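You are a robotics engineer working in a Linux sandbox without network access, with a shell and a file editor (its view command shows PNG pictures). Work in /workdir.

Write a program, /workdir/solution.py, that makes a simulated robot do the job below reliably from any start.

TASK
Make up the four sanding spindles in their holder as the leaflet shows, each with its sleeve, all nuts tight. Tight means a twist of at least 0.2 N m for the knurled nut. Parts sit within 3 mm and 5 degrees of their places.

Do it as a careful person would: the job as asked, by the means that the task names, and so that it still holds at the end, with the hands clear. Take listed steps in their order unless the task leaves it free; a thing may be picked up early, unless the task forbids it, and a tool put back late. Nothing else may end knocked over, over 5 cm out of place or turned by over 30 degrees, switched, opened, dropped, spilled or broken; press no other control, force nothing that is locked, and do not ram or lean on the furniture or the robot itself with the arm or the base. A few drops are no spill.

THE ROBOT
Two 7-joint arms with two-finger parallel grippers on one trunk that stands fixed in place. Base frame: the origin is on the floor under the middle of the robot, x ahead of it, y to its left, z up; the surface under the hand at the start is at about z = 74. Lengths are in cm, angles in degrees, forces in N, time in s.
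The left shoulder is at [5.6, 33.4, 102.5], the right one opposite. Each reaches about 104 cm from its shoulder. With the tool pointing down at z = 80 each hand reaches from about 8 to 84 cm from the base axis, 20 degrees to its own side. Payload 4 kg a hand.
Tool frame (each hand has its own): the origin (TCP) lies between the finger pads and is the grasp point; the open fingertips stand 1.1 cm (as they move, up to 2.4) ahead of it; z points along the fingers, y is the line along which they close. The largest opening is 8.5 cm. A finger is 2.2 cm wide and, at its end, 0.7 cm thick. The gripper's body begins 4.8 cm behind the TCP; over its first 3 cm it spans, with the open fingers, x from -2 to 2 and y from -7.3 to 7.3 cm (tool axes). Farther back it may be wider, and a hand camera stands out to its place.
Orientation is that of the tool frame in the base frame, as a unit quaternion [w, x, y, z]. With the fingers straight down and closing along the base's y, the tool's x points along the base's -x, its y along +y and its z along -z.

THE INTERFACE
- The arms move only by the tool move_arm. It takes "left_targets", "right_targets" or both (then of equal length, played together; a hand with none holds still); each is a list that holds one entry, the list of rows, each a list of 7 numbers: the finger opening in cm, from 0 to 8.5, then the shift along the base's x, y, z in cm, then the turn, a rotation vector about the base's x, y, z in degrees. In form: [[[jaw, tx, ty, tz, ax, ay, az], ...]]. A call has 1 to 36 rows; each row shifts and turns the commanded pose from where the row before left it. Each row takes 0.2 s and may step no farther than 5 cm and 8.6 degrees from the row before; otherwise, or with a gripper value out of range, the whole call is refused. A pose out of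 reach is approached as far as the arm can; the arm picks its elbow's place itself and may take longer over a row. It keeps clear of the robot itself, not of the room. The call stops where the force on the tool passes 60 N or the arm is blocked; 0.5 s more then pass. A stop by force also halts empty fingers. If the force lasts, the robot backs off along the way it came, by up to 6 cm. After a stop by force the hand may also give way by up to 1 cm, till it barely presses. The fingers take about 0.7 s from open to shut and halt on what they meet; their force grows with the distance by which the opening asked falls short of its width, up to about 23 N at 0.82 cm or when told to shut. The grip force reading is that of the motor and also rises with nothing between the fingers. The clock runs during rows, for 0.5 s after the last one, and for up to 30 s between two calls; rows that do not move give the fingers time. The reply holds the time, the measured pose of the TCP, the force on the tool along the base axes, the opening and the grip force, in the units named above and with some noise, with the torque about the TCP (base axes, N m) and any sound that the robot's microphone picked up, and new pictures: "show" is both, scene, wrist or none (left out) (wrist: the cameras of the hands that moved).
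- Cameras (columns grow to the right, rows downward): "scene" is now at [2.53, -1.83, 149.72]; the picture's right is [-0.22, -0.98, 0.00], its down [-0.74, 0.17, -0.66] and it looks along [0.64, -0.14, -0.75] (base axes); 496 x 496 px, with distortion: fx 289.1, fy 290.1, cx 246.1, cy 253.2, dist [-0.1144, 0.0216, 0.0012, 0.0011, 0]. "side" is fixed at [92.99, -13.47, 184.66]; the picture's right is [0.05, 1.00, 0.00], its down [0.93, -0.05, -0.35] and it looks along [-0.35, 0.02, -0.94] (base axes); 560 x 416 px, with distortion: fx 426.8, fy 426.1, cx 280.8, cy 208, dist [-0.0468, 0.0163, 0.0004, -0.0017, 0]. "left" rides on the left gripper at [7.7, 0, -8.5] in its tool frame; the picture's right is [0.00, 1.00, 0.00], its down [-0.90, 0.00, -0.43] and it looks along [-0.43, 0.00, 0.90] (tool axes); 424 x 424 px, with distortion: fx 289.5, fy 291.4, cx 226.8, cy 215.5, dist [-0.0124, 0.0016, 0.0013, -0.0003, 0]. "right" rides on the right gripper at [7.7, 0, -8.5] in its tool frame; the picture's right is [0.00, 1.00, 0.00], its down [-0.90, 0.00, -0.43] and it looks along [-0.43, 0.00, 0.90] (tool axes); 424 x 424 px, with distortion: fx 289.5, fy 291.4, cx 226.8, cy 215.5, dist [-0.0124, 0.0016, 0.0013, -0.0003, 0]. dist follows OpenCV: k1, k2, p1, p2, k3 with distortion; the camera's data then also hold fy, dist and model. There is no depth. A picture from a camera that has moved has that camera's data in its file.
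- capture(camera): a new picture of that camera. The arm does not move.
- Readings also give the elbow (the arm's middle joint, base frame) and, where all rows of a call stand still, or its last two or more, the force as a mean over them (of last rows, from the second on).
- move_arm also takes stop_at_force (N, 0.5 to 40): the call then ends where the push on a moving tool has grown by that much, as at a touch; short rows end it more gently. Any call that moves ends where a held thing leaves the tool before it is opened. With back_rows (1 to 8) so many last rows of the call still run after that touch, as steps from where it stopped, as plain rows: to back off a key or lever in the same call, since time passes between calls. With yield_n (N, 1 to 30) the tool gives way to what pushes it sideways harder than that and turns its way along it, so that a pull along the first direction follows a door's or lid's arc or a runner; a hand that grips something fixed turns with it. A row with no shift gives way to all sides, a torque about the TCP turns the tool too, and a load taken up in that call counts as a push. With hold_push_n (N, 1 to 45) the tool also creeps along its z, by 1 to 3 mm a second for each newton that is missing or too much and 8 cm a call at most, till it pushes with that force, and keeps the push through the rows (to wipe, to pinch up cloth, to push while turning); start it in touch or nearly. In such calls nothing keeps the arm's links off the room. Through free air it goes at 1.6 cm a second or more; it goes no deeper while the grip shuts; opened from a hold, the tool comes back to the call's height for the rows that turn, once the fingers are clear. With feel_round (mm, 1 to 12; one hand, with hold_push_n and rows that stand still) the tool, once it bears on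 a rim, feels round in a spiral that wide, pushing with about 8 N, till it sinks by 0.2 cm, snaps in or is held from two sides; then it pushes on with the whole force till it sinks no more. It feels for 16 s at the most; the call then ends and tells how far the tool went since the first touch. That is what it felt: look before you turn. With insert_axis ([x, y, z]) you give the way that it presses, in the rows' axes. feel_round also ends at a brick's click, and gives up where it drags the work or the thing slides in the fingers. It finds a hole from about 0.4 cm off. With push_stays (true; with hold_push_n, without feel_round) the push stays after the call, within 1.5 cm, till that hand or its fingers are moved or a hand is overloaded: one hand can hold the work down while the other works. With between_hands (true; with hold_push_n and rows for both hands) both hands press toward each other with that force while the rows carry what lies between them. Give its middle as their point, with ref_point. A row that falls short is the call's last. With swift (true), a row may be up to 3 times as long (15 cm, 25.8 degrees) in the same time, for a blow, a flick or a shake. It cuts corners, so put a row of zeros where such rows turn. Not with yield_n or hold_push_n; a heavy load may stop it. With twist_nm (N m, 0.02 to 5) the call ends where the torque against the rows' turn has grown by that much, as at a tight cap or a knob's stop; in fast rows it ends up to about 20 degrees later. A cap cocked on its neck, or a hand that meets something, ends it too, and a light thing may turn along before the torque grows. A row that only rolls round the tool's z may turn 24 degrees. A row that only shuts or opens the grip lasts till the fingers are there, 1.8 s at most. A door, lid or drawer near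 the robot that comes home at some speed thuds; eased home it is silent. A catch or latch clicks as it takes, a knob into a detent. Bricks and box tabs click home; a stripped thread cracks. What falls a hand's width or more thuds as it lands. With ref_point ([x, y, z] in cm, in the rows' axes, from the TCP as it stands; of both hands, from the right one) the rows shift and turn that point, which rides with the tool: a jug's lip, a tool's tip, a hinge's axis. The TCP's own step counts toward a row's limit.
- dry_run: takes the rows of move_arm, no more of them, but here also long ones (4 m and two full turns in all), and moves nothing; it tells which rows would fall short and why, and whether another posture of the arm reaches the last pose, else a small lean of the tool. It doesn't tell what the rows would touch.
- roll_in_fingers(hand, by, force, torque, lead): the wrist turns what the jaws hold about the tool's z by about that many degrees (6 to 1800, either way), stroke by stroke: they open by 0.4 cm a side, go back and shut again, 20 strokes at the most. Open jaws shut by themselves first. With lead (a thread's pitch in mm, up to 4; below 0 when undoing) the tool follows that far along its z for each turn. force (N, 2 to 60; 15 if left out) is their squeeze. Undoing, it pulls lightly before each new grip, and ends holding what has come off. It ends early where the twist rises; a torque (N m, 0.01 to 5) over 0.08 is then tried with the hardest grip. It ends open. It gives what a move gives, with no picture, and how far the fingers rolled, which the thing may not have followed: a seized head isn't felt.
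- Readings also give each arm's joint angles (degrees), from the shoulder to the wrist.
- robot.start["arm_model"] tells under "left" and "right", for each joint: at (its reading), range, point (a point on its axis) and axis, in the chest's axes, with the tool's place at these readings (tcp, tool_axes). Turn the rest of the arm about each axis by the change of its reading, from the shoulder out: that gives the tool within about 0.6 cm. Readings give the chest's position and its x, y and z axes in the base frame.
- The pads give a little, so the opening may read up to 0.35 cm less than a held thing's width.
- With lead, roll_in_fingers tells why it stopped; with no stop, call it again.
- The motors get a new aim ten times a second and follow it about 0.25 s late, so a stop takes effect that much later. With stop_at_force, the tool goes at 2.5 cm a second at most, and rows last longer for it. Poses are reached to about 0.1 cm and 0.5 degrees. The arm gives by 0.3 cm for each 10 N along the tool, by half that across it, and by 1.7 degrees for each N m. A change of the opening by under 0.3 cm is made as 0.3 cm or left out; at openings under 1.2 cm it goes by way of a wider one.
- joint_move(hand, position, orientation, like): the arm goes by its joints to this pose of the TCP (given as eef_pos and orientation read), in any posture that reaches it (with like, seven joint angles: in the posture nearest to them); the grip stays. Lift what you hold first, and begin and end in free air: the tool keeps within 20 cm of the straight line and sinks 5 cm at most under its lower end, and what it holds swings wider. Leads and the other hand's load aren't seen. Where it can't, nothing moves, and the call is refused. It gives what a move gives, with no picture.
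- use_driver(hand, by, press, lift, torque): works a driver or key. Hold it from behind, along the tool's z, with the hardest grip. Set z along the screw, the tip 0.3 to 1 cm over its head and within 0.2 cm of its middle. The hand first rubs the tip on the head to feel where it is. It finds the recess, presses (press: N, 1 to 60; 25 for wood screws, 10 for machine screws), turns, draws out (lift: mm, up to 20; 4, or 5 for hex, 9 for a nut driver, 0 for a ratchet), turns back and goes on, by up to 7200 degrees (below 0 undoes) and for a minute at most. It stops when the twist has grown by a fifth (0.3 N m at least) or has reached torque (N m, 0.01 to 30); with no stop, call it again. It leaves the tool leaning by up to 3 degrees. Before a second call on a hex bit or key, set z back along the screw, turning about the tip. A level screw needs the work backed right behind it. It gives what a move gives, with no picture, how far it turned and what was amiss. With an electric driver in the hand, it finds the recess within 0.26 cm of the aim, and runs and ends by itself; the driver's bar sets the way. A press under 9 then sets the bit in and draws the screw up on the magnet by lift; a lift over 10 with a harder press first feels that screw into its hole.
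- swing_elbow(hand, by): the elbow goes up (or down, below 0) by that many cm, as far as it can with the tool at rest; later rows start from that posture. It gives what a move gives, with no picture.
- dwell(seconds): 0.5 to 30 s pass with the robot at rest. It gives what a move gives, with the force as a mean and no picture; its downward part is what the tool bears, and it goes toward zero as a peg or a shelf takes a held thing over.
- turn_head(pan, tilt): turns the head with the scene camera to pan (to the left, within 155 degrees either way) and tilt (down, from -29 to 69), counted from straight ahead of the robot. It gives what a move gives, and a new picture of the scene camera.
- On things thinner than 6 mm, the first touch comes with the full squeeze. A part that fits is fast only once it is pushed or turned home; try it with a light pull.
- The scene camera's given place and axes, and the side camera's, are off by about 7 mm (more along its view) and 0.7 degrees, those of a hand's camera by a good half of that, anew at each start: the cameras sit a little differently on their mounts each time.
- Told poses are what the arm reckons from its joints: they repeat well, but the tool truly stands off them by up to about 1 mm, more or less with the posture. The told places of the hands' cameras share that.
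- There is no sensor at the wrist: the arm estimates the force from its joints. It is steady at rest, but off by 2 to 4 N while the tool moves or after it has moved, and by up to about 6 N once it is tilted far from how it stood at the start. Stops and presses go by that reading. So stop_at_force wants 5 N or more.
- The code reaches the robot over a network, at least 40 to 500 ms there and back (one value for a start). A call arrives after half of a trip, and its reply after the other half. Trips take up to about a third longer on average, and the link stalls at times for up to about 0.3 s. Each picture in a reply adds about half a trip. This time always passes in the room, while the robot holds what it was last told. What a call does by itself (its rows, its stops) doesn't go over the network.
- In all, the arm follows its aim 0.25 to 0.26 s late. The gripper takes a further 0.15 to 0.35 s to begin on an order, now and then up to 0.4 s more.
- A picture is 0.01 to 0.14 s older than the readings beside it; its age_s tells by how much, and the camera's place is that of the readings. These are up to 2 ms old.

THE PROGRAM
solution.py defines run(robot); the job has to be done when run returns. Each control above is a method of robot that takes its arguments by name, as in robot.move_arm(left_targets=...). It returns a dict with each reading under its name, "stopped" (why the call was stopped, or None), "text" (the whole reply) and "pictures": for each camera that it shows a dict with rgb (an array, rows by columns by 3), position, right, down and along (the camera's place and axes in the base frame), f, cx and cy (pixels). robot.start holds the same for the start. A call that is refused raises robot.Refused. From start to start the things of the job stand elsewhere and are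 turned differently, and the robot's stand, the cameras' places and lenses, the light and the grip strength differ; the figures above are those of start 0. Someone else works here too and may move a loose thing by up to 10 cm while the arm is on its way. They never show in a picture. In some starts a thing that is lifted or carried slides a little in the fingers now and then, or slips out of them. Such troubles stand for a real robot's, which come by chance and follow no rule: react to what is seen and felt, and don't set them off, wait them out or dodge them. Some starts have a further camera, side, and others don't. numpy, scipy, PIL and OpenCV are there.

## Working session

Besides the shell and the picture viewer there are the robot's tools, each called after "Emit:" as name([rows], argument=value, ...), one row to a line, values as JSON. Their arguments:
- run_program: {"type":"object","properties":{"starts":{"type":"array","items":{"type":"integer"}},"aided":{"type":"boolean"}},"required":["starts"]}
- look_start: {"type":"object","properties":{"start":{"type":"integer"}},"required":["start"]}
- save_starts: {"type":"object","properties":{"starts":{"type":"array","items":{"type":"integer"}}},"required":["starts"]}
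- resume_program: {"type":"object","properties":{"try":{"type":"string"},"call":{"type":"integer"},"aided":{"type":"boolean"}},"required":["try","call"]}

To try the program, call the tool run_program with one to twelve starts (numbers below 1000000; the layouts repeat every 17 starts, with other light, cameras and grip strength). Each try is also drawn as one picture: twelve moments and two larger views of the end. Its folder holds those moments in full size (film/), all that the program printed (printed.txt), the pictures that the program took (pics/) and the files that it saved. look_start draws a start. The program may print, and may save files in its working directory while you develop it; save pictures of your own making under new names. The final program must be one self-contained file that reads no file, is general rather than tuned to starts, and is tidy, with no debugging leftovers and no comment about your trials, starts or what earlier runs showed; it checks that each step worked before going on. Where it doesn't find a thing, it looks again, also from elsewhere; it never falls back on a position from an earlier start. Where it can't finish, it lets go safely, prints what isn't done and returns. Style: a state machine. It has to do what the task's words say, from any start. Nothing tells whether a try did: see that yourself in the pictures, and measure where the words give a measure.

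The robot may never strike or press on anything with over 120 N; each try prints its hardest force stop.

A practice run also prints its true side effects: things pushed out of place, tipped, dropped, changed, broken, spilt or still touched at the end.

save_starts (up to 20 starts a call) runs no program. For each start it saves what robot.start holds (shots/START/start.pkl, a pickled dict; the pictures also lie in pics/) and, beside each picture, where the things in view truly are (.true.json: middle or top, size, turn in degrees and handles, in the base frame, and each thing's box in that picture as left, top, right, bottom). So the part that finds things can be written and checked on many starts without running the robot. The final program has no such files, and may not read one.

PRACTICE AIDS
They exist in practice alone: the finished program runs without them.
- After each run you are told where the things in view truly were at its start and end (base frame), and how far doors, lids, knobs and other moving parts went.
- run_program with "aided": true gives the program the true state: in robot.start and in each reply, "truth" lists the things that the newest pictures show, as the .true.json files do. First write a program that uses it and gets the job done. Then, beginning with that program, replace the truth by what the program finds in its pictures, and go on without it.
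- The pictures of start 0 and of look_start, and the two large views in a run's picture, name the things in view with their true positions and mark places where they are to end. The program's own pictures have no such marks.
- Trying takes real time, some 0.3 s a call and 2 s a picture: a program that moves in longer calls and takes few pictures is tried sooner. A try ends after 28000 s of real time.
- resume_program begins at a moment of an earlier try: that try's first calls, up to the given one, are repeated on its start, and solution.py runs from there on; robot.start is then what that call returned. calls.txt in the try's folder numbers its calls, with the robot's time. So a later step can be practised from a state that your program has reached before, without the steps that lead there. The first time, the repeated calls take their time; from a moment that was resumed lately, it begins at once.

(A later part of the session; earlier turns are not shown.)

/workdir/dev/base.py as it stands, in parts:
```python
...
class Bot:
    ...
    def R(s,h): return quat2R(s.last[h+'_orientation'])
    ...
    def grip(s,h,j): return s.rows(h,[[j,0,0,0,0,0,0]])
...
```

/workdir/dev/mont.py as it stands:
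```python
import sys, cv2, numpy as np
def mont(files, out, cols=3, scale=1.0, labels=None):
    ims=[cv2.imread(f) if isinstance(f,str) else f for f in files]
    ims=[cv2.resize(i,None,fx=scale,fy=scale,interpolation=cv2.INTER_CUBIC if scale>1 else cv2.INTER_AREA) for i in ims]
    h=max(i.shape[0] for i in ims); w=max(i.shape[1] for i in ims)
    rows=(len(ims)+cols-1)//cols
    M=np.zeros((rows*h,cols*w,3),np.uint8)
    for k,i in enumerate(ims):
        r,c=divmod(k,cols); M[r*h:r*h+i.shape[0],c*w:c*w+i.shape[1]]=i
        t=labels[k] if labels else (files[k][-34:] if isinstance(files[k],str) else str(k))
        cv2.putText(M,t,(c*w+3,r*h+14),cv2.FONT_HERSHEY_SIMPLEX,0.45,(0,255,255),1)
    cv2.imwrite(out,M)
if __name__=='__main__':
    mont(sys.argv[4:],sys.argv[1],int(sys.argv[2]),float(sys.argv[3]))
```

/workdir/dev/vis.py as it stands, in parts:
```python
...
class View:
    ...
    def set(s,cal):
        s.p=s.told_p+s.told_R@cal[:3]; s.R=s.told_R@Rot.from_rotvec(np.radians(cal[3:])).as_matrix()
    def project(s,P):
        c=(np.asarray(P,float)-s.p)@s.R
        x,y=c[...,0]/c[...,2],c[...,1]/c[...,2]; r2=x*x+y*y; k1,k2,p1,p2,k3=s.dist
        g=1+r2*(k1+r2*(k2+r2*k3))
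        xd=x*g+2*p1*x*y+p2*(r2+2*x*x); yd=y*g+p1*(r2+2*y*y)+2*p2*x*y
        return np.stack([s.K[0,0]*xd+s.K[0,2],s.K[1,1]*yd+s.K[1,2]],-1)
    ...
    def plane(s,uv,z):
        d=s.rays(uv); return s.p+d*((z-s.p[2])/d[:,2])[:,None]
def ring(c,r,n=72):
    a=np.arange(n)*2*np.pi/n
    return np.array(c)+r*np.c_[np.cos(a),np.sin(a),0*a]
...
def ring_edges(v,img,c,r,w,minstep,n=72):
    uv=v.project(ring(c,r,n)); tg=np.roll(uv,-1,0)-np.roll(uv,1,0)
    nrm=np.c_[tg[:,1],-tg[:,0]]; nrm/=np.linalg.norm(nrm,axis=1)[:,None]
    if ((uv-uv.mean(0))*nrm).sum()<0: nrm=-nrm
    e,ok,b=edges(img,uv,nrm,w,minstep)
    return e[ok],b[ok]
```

View /workdir/dev/m.png

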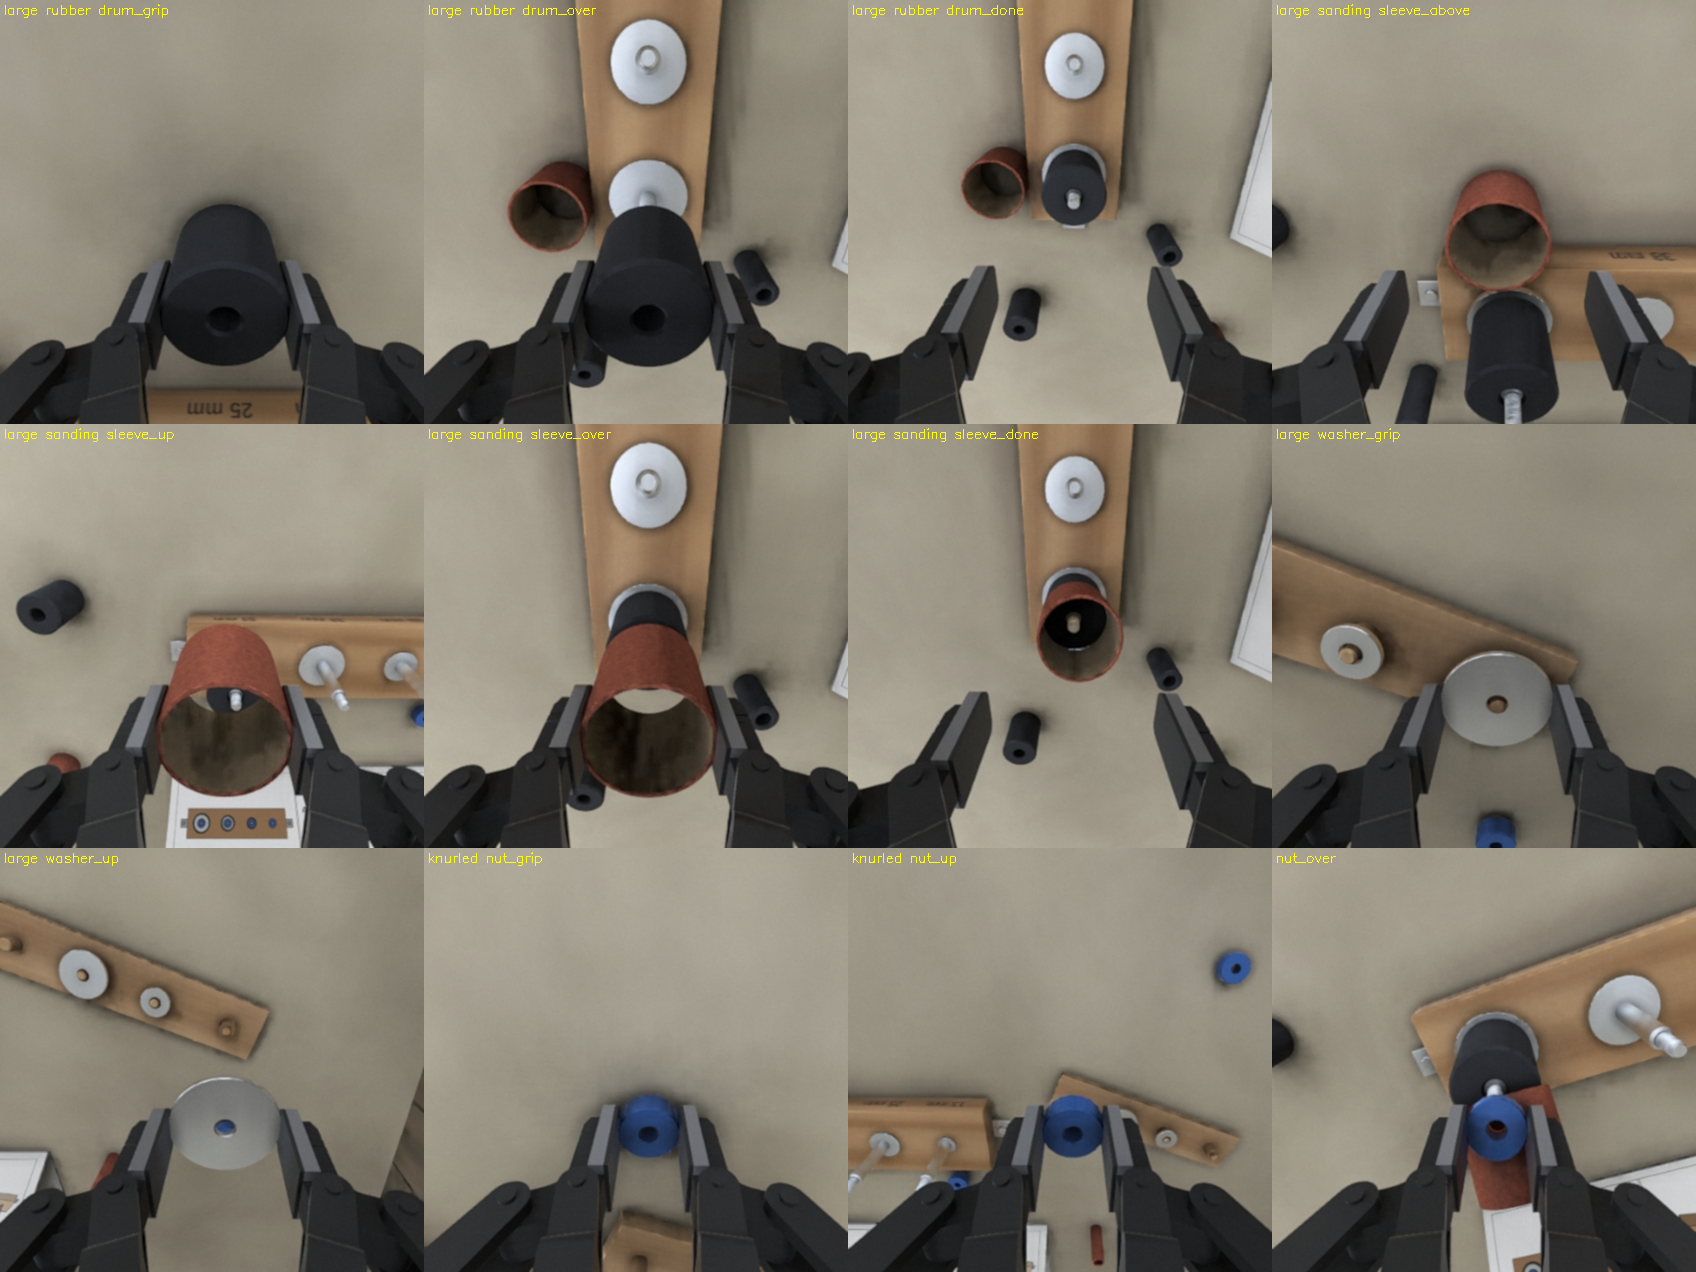

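```bash
cd /workdir/dev; cat > t2.py <<'EOF'
from vis import *
from mont import mont
D='/workdir/runs/004_start9/'
cal,F,rad=pickle.load(open('cal9.pkl','rb'))
def load(n):
    d=pickle.load(open(D+n+'.pkl','rb')); return View(d['pic'],cal),d['pos']
def draw(v,rings,S=4,gain=1.0,half=85,c=None):
    im=cv2.resize(np.clip(255*(v.rgb[...,::-1]/255)**gain,0,255).astype(np.uint8),None,fx=S,fy=S,interpolation=cv2.INTER_CUBIC)
    allp=[]
    for cc,r in rings:
        for p in v.project(ring(cc,r,48)): cv2.circle(im,tuple(np.int32((p+.5)*S-.5)),1,(0,255,0),-1); allp.append(p)
    m=(np.min(allp,0)+np.max(allp,0))/2
    return cv2.getRectSubPix(im,(2*half*S*8//10,2*half*S*8//10+120),tuple(map(float,m*S)))
def fit(v,img,c,r,z):
    c=np.array([*c,z])
    for w in (5,3,2):
        e,b=ring_edges(v,img,c,r,w,1.0); P=v.plane(e,z)
        x=least_squares(lambda x:np.linalg.norm(P[:,:2]-x[:2],axis=1)-x[2],[*c[:2],r],loss='cauchy',f_scale=0.02).x; c[:2]=x[:2]; r=x[2]
    return x.round(3)
ims=[]
v,p=load('large rubber drum_grip'); L=v.rgb.mean(2)
print('drum',p,fit(v,L,p[:2],2.5,79),'bore',fit(v,L*3,p[:2],.7,79))
ims.append(draw(v,[([*p[:2],79],2.5),([*p[:2],74],2.5),([*p[:2],79],.7)],gain=.5))
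v,p=load('large sanding sleeve_above'); red=v.rgb[...,0]-v.rgb[...,1]
a=fit(v,-red,p[:2],2.75,79); print('sleeve free',p,a,'inner',fit(v,red,p[:2],2.55,79))
ims.append(draw(v,[([*a[:2],79],2.75),([*a[:2],74],2.75),([*a[:2],79],2.6)]))
v,p=load('large sanding sleeve_grip')
ims.append(draw(v,[([*p[:2],79],2.75),([*p[:2],74],2.75),([*p[:2],79],2.6)]))
v,p=load('large washer_above'); warm=v.rgb[...,0]-v.rgb[...,2]
a=fit(v,warm,p[:2],2.45,76.5);print('washer',p,a,'bore',fit(v,-v.rgb.mean(2)*-1,p[:2],.47,76.5))
ims.append(draw(v,[([*a[:2],76.5],2.45),([*a[:2],76.5],.47)]))
v,p=load('knurled nut_grip'); blue=v.rgb[...,0]-v.rgb[...,2]
a=fit(v,blue,p[:2],1.35,75.5);print('nut',p,a,'bore',fit(v,v.rgb[...,2],p[:2],.42,75.5))
ims.append(draw(v,[([*p[:2],75.5],1.35),([*p[:2],74.5],1.35),([*p[:2],75.5],.42)],gain=.7))
v,p=load('large rubber drum_done')
a=fit(v,v.rgb.mean(2),F[3,:2],2.5,82.2); print('drum on',a,F[3])
ims.append(draw(v,[([*F[3,:2],82.2],2.5),([*F[3,:2],82.2],.7),([*F[3,:2],83.6],.3),(F[3],2.9),(F[2],2.3),([*F[2,:2],82],.6)],gain=.6))
mont(ims,'m.png',3,1)
EOF
python3 t2.py
```

```text
drum [ 42.28 -23.63  78.45] [ 42.156 -23.473   2.297] bore [ 42.038 -23.494   0.596]
sleeve free [ 50.82 -41.58  83.38] [ 50.736 -41.36    2.736] inner [ 50.707 -41.362   2.487]
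washer [59.84 13.77 83.2 ] [59.664 13.868  2.432] bore [59.714 13.869  0.475]
nut [43.48 -2.53 76.96] [43.439 -2.356  1.275] bore [43.436 -2.373  0.418]
drum on [ 57.958 -40.522   2.452] [ 57.87235114 -40.58123254  77.10664417]
```

View /workdir/dev/m.png

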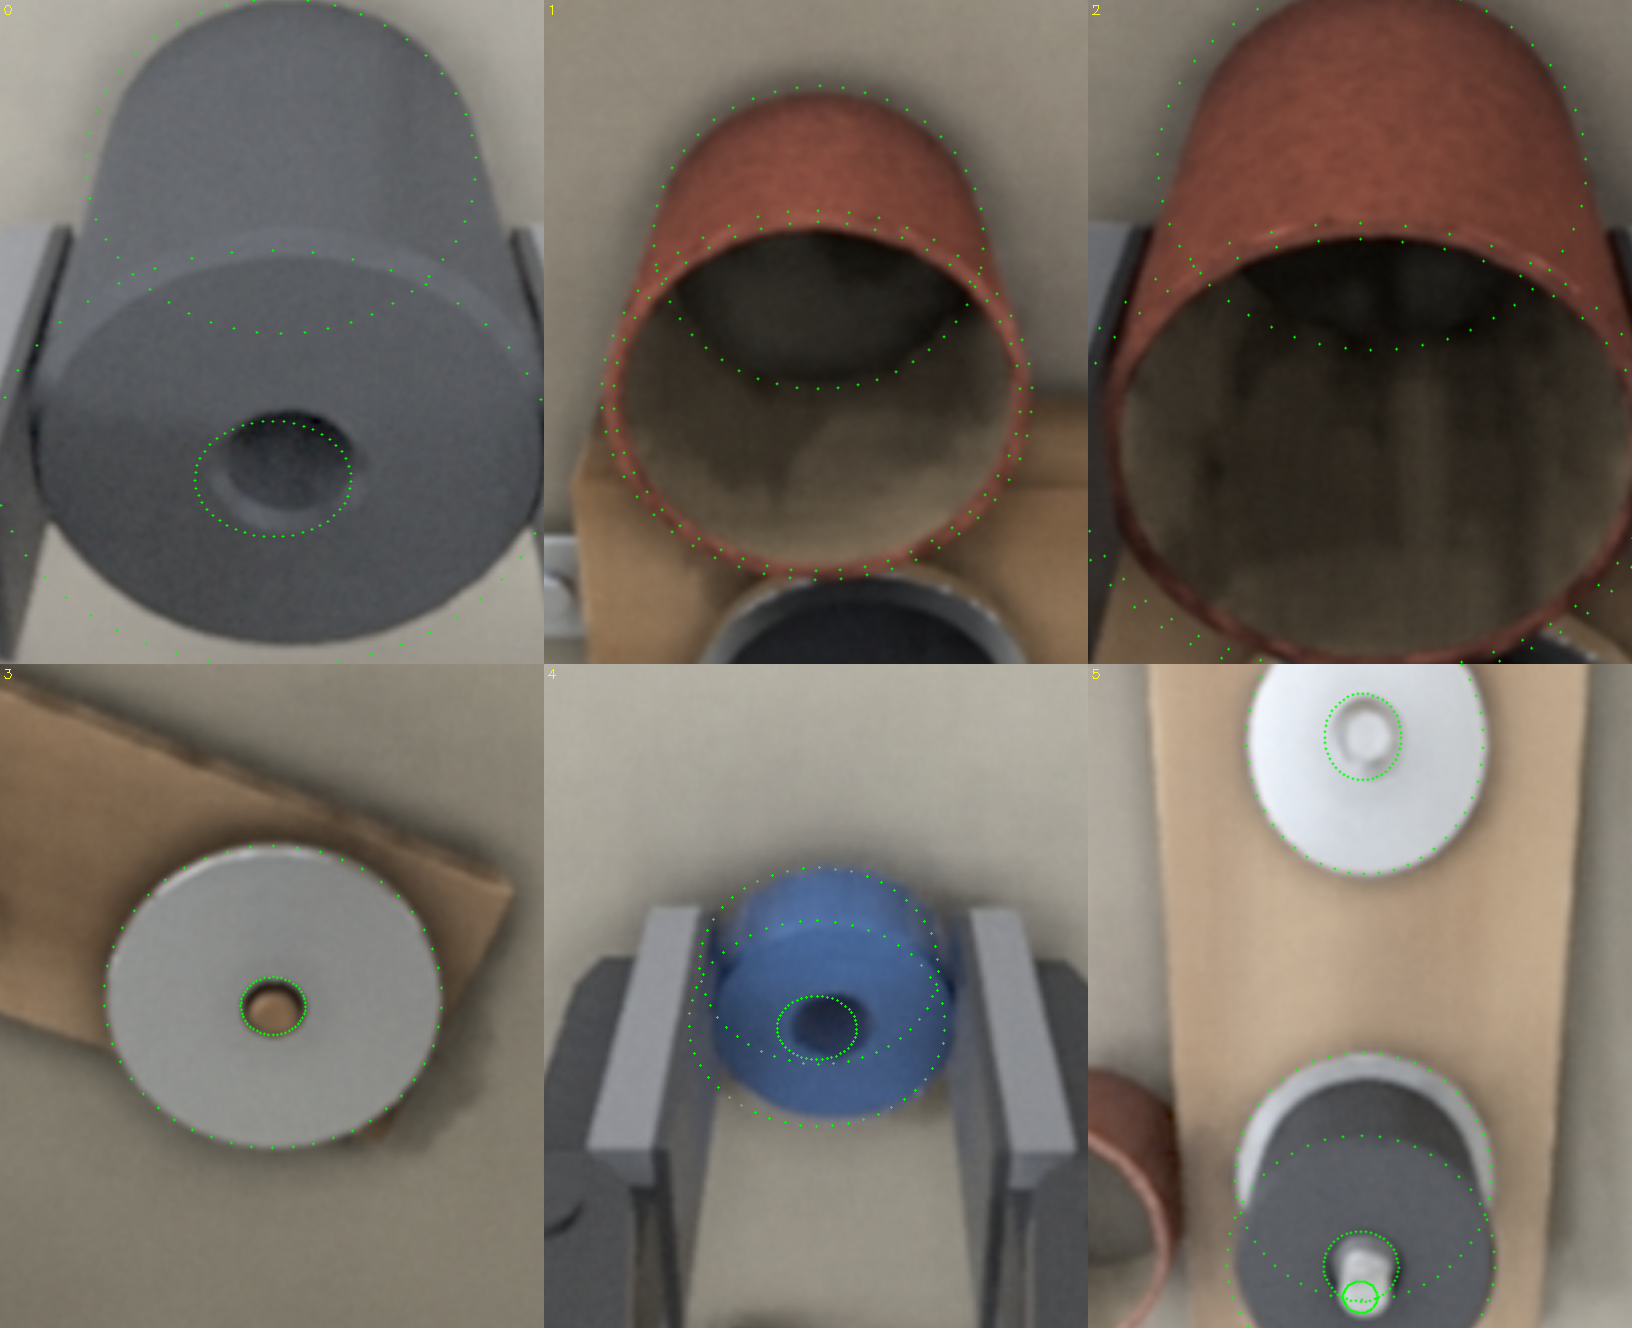

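```bash
cd /workdir/dev; cat > t3.py <<'EOF'
from vis import *
import glob,json
cal,F,rad=pickle.load(open('cal9.pkl','rb'))
def loadpng(f):
    d=json.load(open(f[:-4]+'.json')); d['rgb']=cv2.imread(f)[...,::-1]; return d
for run in ['002','004']:
  for f in sorted(glob.glob(f'/workdir/runs/{run}_start9/pics/*right.png')):
    v=View(loadpng(f),cal); img=v.rgb[...,0]-v.rgb[...,2]; out=[]
    for k in range(3):
        c=F[k].copy()
        if (c-v.p)@v.R[:,2]<5: continue
        for w in (4,2):
            e,b=ring_edges(v,img,c,rad[k],w,6)
            if len(e)<50: break
            P=v.plane(e,c[2]); x=least_squares(lambda x:np.linalg.norm(P[:,:2]-x[:2],axis=1)-x[2],[*c[:2],rad[k]],loss='cauchy',f_scale=0.02).x; c[:2]=x[:2]
        else: out.append((k,*(10*(c-F[k])[:2]).round(2).tolist(),round(10*(x[2]-rad[k]),2)))
    if out: print(f[-13:],v.p.round(0),np.degrees(np.arctan2(-v.R[0,0],v.R[1,0])).round(0),str(out).replace('np.float64',''))
a=cv2.imread('/workdir/runs/003_start9/pics/000_right.png').astype(float); b=cv2.imread('/workdir/runs/004_start9/pics/000_right.png').astype(float)
print(abs(a-b).mean(), cv2.phaseCorrelate(a[...,1],b[...,1]))
EOF
python3 t3.py | awk 'NR%2==1' | cut -c1-170
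```

```text
000_right.png [ 41. -24. 112.] 0.0 [(0, -0.36, 0.1, (0.31)), (1, -0.26, 0.16, (-0.02)), (2, -0.19, 0.03, (0.17))]
024_right.png [ 36. -22.  98.] 1.0 [(0, -0.02, -0.5, (0.0)), (1, 0.32, -0.22, (-0.14)), (2, -0.08, -0.33, (-0.01))]
000_right.png [ 41. -24. 112.] 0.0 [(0, -0.36, 0.1, (0.31)), (1, -0.26, 0.16, (-0.02)), (2, -0.19, 0.03, (0.17))]
024_right.png [ 58. -32.  97.] -90.0 [(2, 0.49, -0.19, (-0.21))]
030_right.png [ 58. -32.  97.] -89.0 [(2, 0.64, -0.17, (-0.2))]
037_right.png [ 58. -32.  97.] -89.0 [(2, 0.57, -0.25, (-0.18))]
046_right.png [ 58. -32.  97.] -90.0 [(2, 0.68, -0.09, (-0.22))]
052_right.png [ 58. -32. 102.] -90.0 [(2, 0.6, -0.28, (-0.05))]
072_right.png [ 43. -41. 102.] 1.0 [(1, -0.01, 0.21, (-0.02)), (2, -0.2, 0.01, (0.08))]
081_right.png [ 58. -32.  97.] -89.0 [(2, 0.64, -0.21, (-0.19))]
088_right.png [ 58. -33.  97.] -89.0 [(2, 0.79, -0.1, (-0.15))]
093_right.png [ 58. -32.  97.] -89.0 [(2, 0.77, -0.27, (-0.18))]
102_right.png [ 58. -32.  97.] -89.0 [(2, 0.57, -0.14, (-0.19))]
108_right.png [ 58. -32. 102.] -89.0 [(2, 0.63, -0.14, (-0.1))]
137_right.png [ 59. -33.  95.] -90.0 [(2, 0.78, -0.2, (-0.19))]
146_right.png [ 58. -32.  95.] -89.0 [(2, 0.75, -0.29, (-0.17))]
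155_right.png [ 58. -32.  95.] -89.0 [(2, 0.49, -0.48, (-0.22))]
164_right.png [ 58. -32.  95.] -89.0 [(2, 0.51, -0.21, (-0.25))]
169_right.png [ 58. -32. 102.] -89.0 [(2, 0.52, -0.48, (-0.06))]
185_right.png [ 35.  -2. 102.] 0.0 [(0, -0.23, 0.06, (0.04)), (1, 0.37, -0.3, (-0.0))]
194_right.png [ 50. -38.  95.] -19.0 [(2, -0.15, 0.3, (-0.22))]
199_right.png [ 66. -37.  95.] -150.0 [(2, 0.4, -0.99, (-0.15))]
203_right.png [ 66. -37.  95.] -150.0 [(2, 0.37, -0.98, (-0.13))]
209_right.png [ 50. -38. 102.] -20.0 [(2, 0.03, 0.22, (-0.07))]
```

```bash
cd /workdir/dev; cat > t4.py <<'EOF'
from vis import *
import glob,json
cal,F,rad=pickle.load(open('cal9.pkl','rb'))
def loadpng(f):
    d=json.load(open(f[:-4]+'.json')); d['rgb']=cv2.imread(f)[...,::-1]; return d
E=[];V=[]
for run in ['002','003','004']:
  for f in sorted(glob.glob(f'/workdir/runs/{run}_start9/pics/*right.png')):
    v=View(loadpng(f),cal); img=v.rgb[...,0]-v.rgb[...,2]; n=0
    if any(np.linalg.norm(v.p-u.p)<1 and abs(v.R-u.R).max()<.05 for u in V): continue
    for k in range(4 if run!='004' else 3):
        c=F[k].copy()
        if (c-v.p)@v.R[:,2]<5: continue
        e,b=ring_edges(v,img,c,rad[k],3,6)
        if len(e)>=45: E.append((v,k,e)); n+=1
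    if n: V.append(v); v.name=run+f[-14:-10]
def res(x):
    out=[]
    for v in V: v.set(x[:6])
    for v,k,e in E:
        P=v.plane(e,x[18]); d=np.linalg.norm(P-v.p,axis=1).mean()
        out.append(np.linalg.norm(P[:,:2]-x[6+2*k:8+2*k],axis=1)-x[14+k]-x[19]*d/290)
    return np.concatenate(out)
x0=np.r_[cal,F[:,:2].ravel(),rad,F[0,2],0]
s=least_squares(res,x0,loss='soft_l1',f_scale=0.02,x_scale='jac',xtol=1e-12,ftol=1e-12); x=s.x
print(len(V),x.round(3),np.median(abs(res(x))),np.median(abs(res(x0))))
print(np.sqrt(np.diag(np.linalg.inv(s.jac.T@s.jac))).round(2)*0.03)
cal=x[:6]; res(x)
for v in V:
    ee=[(k,v.plane(e,x[18])) for u,k,e in E if u is v]
    c=least_squares(lambda c:np.concatenate([np.linalg.norm(P[:,:2]-c-x[6+2*k:8+2*k],axis=1)-x[14+k] for k,P in ee]),[0,0],loss='cauchy',f_scale=0.03).x
    print(v.name,v.p.round(0),int(np.degrees(np.arctan2(-v.R[0,0],v.R[1,0]))),(c*10).round(2),end=' | ')
D='/workdir/runs/004_start9/'
def fit(v,img,c,r,z):
    c=np.array([*c,z])
    for w in (5,3,2):
        e,b=ring_edges(v,img,c,r,w,1.0); P=v.plane(e,z)
        x=least_squares(lambda x:np.linalg.norm(P[:,:2]-x[:2],axis=1)-x[2],[*c[:2],r],loss='cauchy',f_scale=0.02).x; c[:2]=x[:2]; r=x[2]
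    return x.round(3)
def load(n):
    d=pickle.load(open(D+n+'.pkl','rb')); return View(d['pic'],cal),d['pos']
v,p=load('large sanding sleeve_above'); print('\n',fit(v,v.rgb[...,1]-v.rgb[...,0],p[:2],2.75,79),'true 50.8 -41.6')
v,p=load('large washer_above'); print(fit(v,v.rgb[...,0]-v.rgb[...,2],p[:2],2.45,76.5),'59.8 13.7')
v,p=load('knurled nut_grip'); print(fit(v,v.rgb[...,0]-v.rgb[...,2],p[:2],1.35,75.5),p)
EOF
python3 t4.py
```

```text
33 [ 1.4200e-01 -4.3600e-01  8.3000e-02 -2.4500e-01 -2.0000e-02 -4.3500e-01
  5.7832e+01 -1.6823e+01  5.7841e+01 -2.3814e+01  5.7865e+01 -3.1803e+01
  5.7868e+01 -4.0579e+01  9.7700e-01  1.6300e+00  2.2820e+00  2.8740e+00
  7.7112e+01  4.6600e-01] 0.021494390662981 0.02234362408009183
[0.0045 0.0057 0.0033 0.0084 0.0078 0.0057 0.0021 0.0021 0.0018 0.0018
 0.0015 0.0015 0.0024 0.0024 0.0039 0.0039 0.0036 0.0042 0.0033 0.0339]
002/000 [ 41. -24. 112.] 0 [-0.93  0.21] | 002/022 [ 50. -22. 100.] 0 [-0.74  0.21] | 002/024 [ 36. -22.  98.] 0 [-0.15 -0.12] | 002/027 [ 42. -15.  92.] 0 [-0.48 -0.2 ] | 003/004 [ 30. -35. 108.] 0 [-0.43  0.48] | 003/038 [ 48. -22. 104.] 0 [-0.42  0.17] | 003/040 [ 48. -30. 110.] 0 [-0.67 -0.09] | 003/042 [ 52. -15. 104.] -59 [-0.39  0.56] | 003/045 [ 52. -23. 110.] -59 [-0.57 -0.03] | 003/047 [ 60. -15. 104.] -119 [0.03 0.49] | 003/049 [ 60. -23. 110.] -119 [ 0.2  -0.51] | 003/052 [ 64. -22. 104.] -179 [ 0.02 -0.2 ] | 003/054 [ 64. -30. 110.] -179 [ 0.42 -0.13] | 003/056 [ 60. -29. 104.] 120 [-0.3  -0.38] | 003/059 [ 60. -37. 110.] 120 [-0.08 -0.36] | 003/061 [ 53. -29. 104.] 70 [-0.49 -0.22] | 003/063 [ 53. -37. 110.] 70 [-0.07 -0.2 ] | 003/070 [ 40. -14.  92.] 0 [-0.33 -0.34] | 003/072 [ 40. -22.  92.] 0 [-0.6  -0.49] | 003/075 [ 40. -30.  92.] 0 [ 0.01 -0.35] | 003/077 [ 40. -38.  92.] 0 [ 0.32 -0.41] | 003/080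 [ 46. -14.  98.] 0 [-0.33  0.16] | 003/082 [ 46. -26.  98.] 0 [0.06 0.07] | 003/084 [ 46. -38.  98.] 0 [ 0.12 -0.18] | 004/009 [ 34. -23.  92.] 0 [-0.25  0.11] | 004/024 [ 58. -33.  97.] -89 [ 0.25 -0.23] | 004/039 [ 58. -32.  95.] -89 [ 0.36 -0.3 ] | 004/052 [ 58. -32. 102.] -89 [ 0.07 -0.28] | 004/072 [ 43. -41. 102.] 0 [-0.55  0.06] | 004/185 [ 35.  -2. 102.] 0 [-0.96  0.53] | 004/194 [ 50. -38.  95.] -19 [-0.24  0.2 ] | 004/199 [ 66. -37.  95.] -150 [ 0.42 -0.96] | 004/209 [ 50. -38. 102.] -19 [-0.35  0.1 ] | 
 [ 50.753 -41.377   2.737] true 50.8 -41.6
[59.68  13.853  2.432] 59.8 13.7
[43.461 -2.374  1.274] [43.48 -2.53 76.96]
```

```bash
cd /workdir/dev; cat > t5.py <<'EOF'
from vis import *
import glob
np.set_printoptions(suppress=True,precision=3,linewidth=150)
def q2R(q): return Rot.from_quat([q[1],q[2],q[3],q[0]]).as_matrix()
for s in range(0,6):
    st=pickle.load(open(f'../shots/{s}/start.pkl','rb'))
    for h in ['left','right']:
        v=View(st['pictures'][h]); R=q2R(st[h+'_orientation'])
        print(s,h,R.T@(v.p-st[h+'_eef_pos']),Rot.from_matrix(R.T@v.R).as_euler('xyz',degrees=True))
for f in sorted(glob.glob('../runs/003_start9/c*.pkl'))[::2]+sorted(glob.glob('../runs/004_start9/*grip.pkl')):
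    d=pickle.load(open(f,'rb')); v=View(d['pic']); R=d['R']
    print(f[-22:],R.T@(v.p-d['pos']),Rot.from_matrix(R.T@v.R).as_euler('xyz',degrees=True))
EOF
python3 t5.py
```

```text
0 left [ 7.76  -0.052 -8.47 ] [-25.391  -0.006  89.994]
0 right [ 7.76  0.02 -8.48] [-25.384  -0.011  90.045]
1 left [ 7.62 -0.06 -8.46] [-25.455  -0.031  89.983]
1 right [ 7.69 -0.04 -8.49] [-25.484  -0.025  90.054]
2 left [ 7.806  0.05  -8.471] [-25.462   0.031  89.989]
2 right [ 7.74  0.05 -8.51] [-25.476   0.004  90.005]
3 left [ 7.8  -0.04 -8.48] [-25.473  -0.055  90.027]
3 right [ 7.73   0.065 -8.49 ] [-25.461  -0.068  90.109]
4 left [ 7.68 -0.08 -8.47] [-25.581  -0.009  90.026]
4 right [ 7.71 -0.05 -8.49] [-25.52   -0.011  90.042]
5 left [ 7.586 -0.008 -8.5  ] [-25.526  -0.109  89.977]
5 right [ 7.66 -0.06 -8.5 ] [-25.553  -0.017  89.925]
uns/003_start9/c00.pkl [ 7.597  0.02  -8.505] [-25.57    0.03   89.914]
uns/003_start9/c02.pkl [ 7.695  0.079 -8.488] [-25.464   0.101  89.939]
uns/003_start9/c04.pkl [ 7.752  0.031 -8.482] [-25.458  -0.007  89.914]
uns/003_start9/c06.pkl [ 7.696 -0.057 -8.511] [-25.403  -0.114  89.904]
uns/003_start9/c08.pkl [ 7.674 -0.077 -8.465] [-25.537  -0.117  89.969]
uns/003_start9/c10.pkl [ 7.617 -0.035 -8.466] [-25.626  -0.052  89.831]
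uns/003_start9/c12.pkl [ 7.623  0.059 -8.42 ] [-25.613   0.045  90.005]
uns/003_start9/c14.pkl [ 7.646  0.081 -8.445] [-25.579  -0.003  89.98 ]
uns/003_start9/c16.pkl [ 7.612  0.054 -8.464] [-25.564   0.084  90.066]
uns/003_start9/c18.pkl [ 7.636  0.055 -8.456] [-25.534   0.021  89.927]
9/knurled nut_grip.pkl [ 7.634  0.06  -8.5  ] [-25.595   0.072  89.873]
e rubber drum_grip.pkl [ 7.623  0.051 -8.485] [-25.518  -0.016  89.957]
anding sleeve_grip.pkl [ 7.644  0.041 -8.5  ] [-25.557   0.069  89.997]
/large washer_grip.pkl [ 7.609  0.002 -8.506] [-25.533   0.093  89.89 ]
```

```bash
cd /workdir/dev; cat > t4.py <<'EOF'
from vis import *
import glob,json
np.set_printoptions(suppress=True,precision=3,linewidth=150)
cal,F,rad=pickle.load(open('cal9.pkl','rb'))
M=Rot.from_euler('xyz',[-25.5,0,90],degrees=True).as_matrix()
def mk(f,cal):
    d=pickle.load(open(f,'rb')); v=View(d['pic']); v.tcp=d['pos']; v.told_p=d['pos']+v.told_R@M.T@[7.7,0,-8.5]; v.set(cal); v.name=f.split('/')[-1][:-4]; return v
E=[];V=[]
for run in ['002','003','004']:
  for f in sorted(glob.glob(f'/workdir/runs/{run}_start9/*.pkl')):
    if 'wash0' in f or 'wash1' in f or 'nut0' in f: continue
    v=mk(f,cal); img=v.rgb[...,0]-v.rgb[...,2]; n=0
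    if any(np.linalg.norm(v.p-u.p)<1 and abs(v.R-u.R).max()<.05 for u in V): continue
    for k in range(4 if run!='004' else 3):
        c=F[k].copy()
        if (c-v.p)@v.R[:,2]<5: continue
        e,b=ring_edges(v,img,c,rad[k],3,6)
        if len(e)>=45: E.append((v,k,e)); n+=1
    if n: V.append(v)
def res(x):
    out=[]
    for v in V: v.set(x[:6])
    for v,k,e in E:
        P=v.plane(e,x[18]); d=np.linalg.norm(P-v.p,axis=1).mean()
        out.append(np.linalg.norm(P[:,:2]-x[6+2*k:8+2*k],axis=1)-x[14+k]-x[19]*d/290)
    return np.concatenate(out)
x0=np.r_[cal,F[:,:2].ravel(),rad,F[0,2],0]
s=least_squares(res,x0,loss='soft_l1',f_scale=0.02,x_scale='jac',xtol=1e-12,ftol=1e-12); x=s.x
print(len(V),x.round(3),np.median(abs(res(x))),np.median(abs(res(x0))))
cal=x[:6]; res(x); pickle.dump((cal,np.c_[x[6:14].reshape(4,2),[x[18]]*4],x[14:18]),open('cal9b.pkl','wb'))
for v in V:
    ee=[(k,v.plane(e,x[18])) for u,k,e in E if u is v]
    c=least_squares(lambda c:np.concatenate([np.linalg.norm(P[:,:2]-c-x[6+2*k:8+2*k],axis=1)-x[14+k] for k,P in ee]),[0,0],loss='cauchy',f_scale=0.03).x
    print(int(np.degrees(np.arctan2(-v.R[0,0],v.R[1,0]))),int(v.p[2]),(c*10).round(1),end=' | ')
D='/workdir/runs/004_start9/'
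def fit(v,img,c,r,z):
    c=np.array([*c,z])
    for w in (5,3,2):
        e,b=ring_edges(v,img,c,r,w,1.0); P=v.plane(e,z)
        x=least_squares(lambda x:np.linalg.norm(P[:,:2]-x[:2],axis=1)-x[2],[*c[:2],r],loss='cauchy',f_scale=0.02).x; c[:2]=x[:2]; r=x[2]
    return x.round(3)
def load(n):
    v=mk(D+n+'.pkl',cal); return v,v.tcp
v,p=load('large sanding sleeve_above'); print('\n',fit(v,v.rgb[...,1]-v.rgb[...,0],p[:2],2.75,79),'true 50.8 -41.6')
v,p=load('large washer_above'); print(fit(v,v.rgb[...,0]-v.rgb[...,2],p[:2],2.45,76.5),'59.8 13.7')
v,p=load('knurled nut_grip'); print(fit(v,v.rgb[...,0]-v.rgb[...,2],p[:2],1.35,75.5),p)
EOF
python3 t4.py
```

```text
31 [  0.167  -0.396   0.119  -0.178  -0.051  -0.477  57.773 -16.879  57.786 -23.873  57.814 -31.865  57.822 -40.643   0.982   1.636   2.287   2.88
  77.092   0.417] 0.023196225432072573 0.05803081711732272
0 100 [-0.4  0.2] | 0 97 [-0.  -0.4] | 0 91 [-0.3 -0.2] | 0 104 [-0.7  0.4] | 0 110 [-0.4  0. ] | -59 104 [-0.4  0.5] | -59 110 [-0.4  0. ] | -119 104 [0.1 0.5] | -119 110 [ 0.5 -0.1] | -179 104 [ 0.2 -0. ] | -179 110 [ 0.3 -0.1] | 120 104 [-0.5 -0.3] | 120 110 [ 0.  -0.2] | 70 104 [-0.4 -0.2] | 70 110 [-0.  -0.3] | 0 91 [-0.4 -0.4] | 0 91 [-0.5 -0.4] | 0 91 [ 0.2 -0.5] | 0 91 [ 0.2 -0.2] | 0 97 [-0.3  0.2] | 0 97 [0.  0.2] | 0 97 [0.2 0. ] | 0 108 [-0.3  0.2] | 0 102 [-0.6  0.6] | 0 91 [-0.3  0.4] | -89 102 [-0.2 -0.4] | -89 96 [ 0.5 -0.2] | 0 102 [-0.3  0.3] | -89 94 [ 0.6 -0.3] | -19 102 [-0.2  0.1] | -19 95 [-0.3  0.3] | 
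 [ 50.761 -41.461   2.73 ] true 50.8 -41.6
[59.638 13.828  2.431] 59.8 13.7
[43.389 -2.442  1.269] [43.48 -2.53 76.96]
```

```bash
cd /workdir; cat > dev/base.py <<'EOF'
import math, pickle
import numpy as np, cv2
from scipy.spatial.transform import Rotation as Rot
DOWN = np.array([[-1.,0,0],[0,1,0],[0,0,-1]])
def Rz(a): return Rot.from_euler('z',a,degrees=True).as_matrix()
def Ry(a): return Rot.from_euler('y',a,degrees=True).as_matrix()
def Rx(a): return Rot.from_euler('x',a,degrees=True).as_matrix()
def quat2R(q): return Rot.from_quat([q[1],q[2],q[3],q[0]]).as_matrix()
def ahead(w): return 1.1+math.sqrt(5.72**2-(w/2-0.57)**2)-4.38
LOG=open('log.txt','w')
def log(*a): print(*a,file=LOG,flush=True)
class Arm:
    def __init__(s,robot,h):
        s.r=robot; s.h=h; s.last=robot.start; s.jaw=min(8.5,s.get('opening')); s.sync()
    def get(s,k): return s.last[s.h+'_'+k]
    @property
    def p(s): return np.array(s.get('eef_pos'),float)
    @property
    def R(s): return quat2R(s.get('orientation'))
    @property
    def F(s): return np.array(s.get('ft_force'),float)
    def sync(s): s.ap,s.aR=s.p,s.R
    def rows(s,rows,**kw):
        s.last=s.r.move_arm(**{s.h+'_targets':[[list(map(float,r)) for r in rows]]},**kw)
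        s.jaw=rows[-1][0]
        for r in rows: s.ap=s.ap+r[1:4]; s.aR=Rot.from_rotvec(r[4:7],degrees=True).as_matrix()@s.aR
        if s.last['stopped'] or 'hold_push_n' in kw or 'yield_n' in kw: s.sync()
        return s.last
    def go(s,p=None,R=None,jaw=None,step=3.0,ang=8.0,still=0,**kw):
        p=s.ap if p is None else np.array(p,float); R=s.aR if R is None else R
        jaw=s.jaw if jaw is None else jaw
        rv=Rot.from_matrix(R@s.aR.T).as_rotvec(degrees=True); d=p-s.ap
        n=max(1,math.ceil(np.linalg.norm(d)/step),math.ceil(np.linalg.norm(rv)/ang))
        rows=[[jaw,*(d/n),*(rv/n)]]*n+[[jaw,0,0,0,0,0,0]]*still
        while rows:
            r=s.rows(rows[:36],**kw); rows=rows[36:]
            if r['stopped']: break
        return r
    def fine(s,p,tol=0.04,n=4):
        for k in range(n):
            e=np.array(p)-s.p
            if np.linalg.norm(e)<tol: break
            s.rows([[s.jaw,*(0.7*e),0,0,0]])
    def grip(s,j): return s.rows([[j,0,0,0,0,0,0]])
    def rep(s,tag=''):
        tilt=s.R[:2,2]*57.3
        ex=[l[:150] for l in s.last['text'].split('\n') if not l.startswith(('left','right','chest','head','t:')) and 'as was asked' not in l]
        log(tag,s.get('eef_pos'),'tilt',tilt.round(1),'F',s.get('ft_force'),'o',s.get('opening'),'g',s.get('grip_force'),'STOP' if s.last['stopped'] else '',*ex)
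    def snap(s,name=None,what=None):
        r=s.r.capture(camera=s.h); p=r['pictures'][s.h]
        if name: pickle.dump(dict(pic=p,pos=s.p,R=s.R,opening=s.get('opening'),truth=r.get('truth')),open(name+'.pkl','wb'))
        if what: log('    truth',[(t['centre'],t['tilt'],t['yaw']) for t in r.get('truth',[]) if what in t['name'] and np.linalg.norm(np.array(t['centre'][:2])-s.p[:2])<8])
        return p
F=np.array([[57.773,-16.879],[57.786,-23.873],[57.814,-31.865],[57.822,-40.643]])
EOF
cat > dev/e4.py <<'EOF'
def run(robot):
    Arm(robot,'left').go([35,30,105])
    a=Arm(robot,'right')
    def pick(p,w,ztip,R,name,grips):
        a.go([*p,94],R,jaw=min(8.5,w+2))
        z=ztip+ahead(w)
        a.go([*p,z],R,step=1.5); a.fine([*p,z])
        for g in grips:
            a.grip(g); a.rep(f'grip {g}')
            if g<=w+.3: a.snap(f'{name}_grip{g}')
        a.go([*p,94],R); a.rep('up'); a.snap(name+'_up',name)
        return z
    def scan(c,z,amp):
        for d in ([1,0],[0,1]):
            for s in (1,-1):
                for k in range(1,amp):
                    a.go([*(c+np.array(d)*s*k*0.07),z]); log(f'  {d} {s*k*.07:.2f}',(a.p[:2]-c).round(2),a.F)
                    if abs(a.F[:2]@d)>6: break
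                a.go([*c,z])
    R=Rz(-90)@DOWN
    z=pick([42.3,-23.6],5.0,76.3,DOWN,'large rubber drum',[0])
    a.go([*F[3],94],R); a.go([*F[3],z+10.2]); a.fine([*F[3],z+10.2]); a.snap('drum_over','large rubber')
    a.go([*F[3],z+8.5],step=.3)
    for k in range(12):
        a.go(a.ap-[0,0,.1]); a.rep(f'bottom {a.p[2]-z+74:.2f}')
        if a.F[2]>15: break
    a.rows([[0,0,0,0,0,0,0]]*2,hold_push_n=10,feel_round=3); a.rep('feel')
    log(a.last['text'][-400:])
    scan(a.p[:2],a.p[2]+1,6)
    a.go([*a.ap[:2],z+2.8],step=.3,stop_at_force=8); a.rep(f'home {a.p[2]-z+74:.2f}')
    a.grip(6.5); a.go([*F[3],94]); a.snap('drum_done','large rubber')
    z=pick([50.8,-41.6],5.5,76.3,DOWN,'large sanding sleeve',[5.6,6.5,5.45,6.5,5.3,6.5,5.1,6.5,0,6.5,5.35])
    a.go([*F[3],94],R); a.go([*F[3],z+10.2]); a.fine([*F[3],z+10.2]); a.snap('sleeve_over','large sand')
    a.go([*F[3],z+8.5],step=.3)
    for k in range(12):
        a.go(a.ap-[0,0,.1]); a.rep(f'bottom {a.p[2]-z+74:.2f}')
        if a.F[2]>8: break
    a.snap('sleeve_in','large sand')
    a.rows([[a.jaw,0,0,0,0,0,0]]*2,hold_push_n=8,feel_round=3); a.rep('feel'); log(a.last['text'][-400:])
    a.snap('sleeve_in2','large sand')
    scan(a.p[:2],a.p[2]+1,6)
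    a.go([*a.ap[:2],z+2.8],step=.3,stop_at_force=8); a.rep(f'home {a.p[2]-z+74:.2f}')
    a.grip(7); a.go([*F[3],94]); a.snap('sleeve_done','large')
EOF
cat dev/base.py dev/e4.py > solution.py
```

```text
(no output)
```

Emit:
run_program(starts=[9], aided=true)

```text
start 9: the program ran to its end; ended at 158 s after 129 calls; force stops 0; side effects: sp sleeve large broken; picture: runs/005_start9/film.png
truly, at the start (base frame, cm): thin sanding sleeve middle [76.2, 0.6, 76.5], turned 128.0 degrees; small sanding sleeve middle [36.9, -67.8, 76.5], turned 74.0 degrees; small rubber drum middle [67.1, -48.3, 76.5], turned 144.0 degrees; small washer middle [57.4, 7.9, 76.3], turned -112.0 degrees; medium sanding sleeve middle [75.4, -63.5, 76.5], turned 162.0 degrees; medium rubber drum middle [51.9, -57.9, 76.5], turned -42.0 degrees; medium washer middle [55.3, 2.5, 76.3], turned -112.0 degrees; large sanding sleeve middle [50.8, -41.6, 76.5], turned 9.0 degrees; large rubber drum middle [42.3, -23.6, 76.5], turned 60.0 degrees; large washer middle [59.8, 13.7, 76.3], turned -112.0 degrees; knurled nut middle [72.0, 13.7, 74.7], turned 110.0 degrees; knurled nut middle [43.5, -2.6, 74.7], turned -115.0 degrees; knurled nut middle [65.9, -17.8, 74.7], turned 4.0 degrees; knurled nut middle [39.0, 11.8, 74.7], turned 111.0 degrees; washer stand middle [56.6, 5.8, 75.4], turned -112.0 degrees; leaflet middle [84.7, -27.5, 87.3], turned -90.0 degrees
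truly, at the end (base frame, cm): thin sanding sleeve middle [76.2, 0.6, 76.5], turned 128.0 degrees; small sanding sleeve middle [36.9, -67.8, 76.5], turned 74.0 degrees; small rubber drum middle [67.1, -48.3, 76.5], turned 144.0 degrees; small washer middle [57.4, 7.9, 76.3], turned -112.0 degrees; medium sanding sleeve middle [75.4, -63.5, 76.5], turned 162.0 degrees; medium rubber drum middle [51.9, -57.9, 76.5], turned -42.0 degrees; medium washer middle [55.3, 2.5, 76.3], turned -112.0 degrees; large sanding sleeve middle [50.8, -41.7, 76.5], turned 9.0 degrees; large rubber drum middle [57.8, -40.8, 79.7], turned -35.0 degrees; large washer middle [59.8, 13.7, 76.3], turned -112.0 degrees; knurled nut middle [72.0, 13.7, 74.7], turned 110.0 degrees; knurled nut middle [43.5, -2.6, 74.7], turned -115.0 degrees; knurled nut middle [65.9, -17.8, 74.7], turned 4.0 degrees; knurled nut middle [39.0, 11.8, 74.7], turned 111.0 degrees; leaflet middle [84.7, -27.5, 87.3], turned -90.0 degrees; washer stand middle [56.6, 5.8, 75.4], turned -112.0 degrees
```

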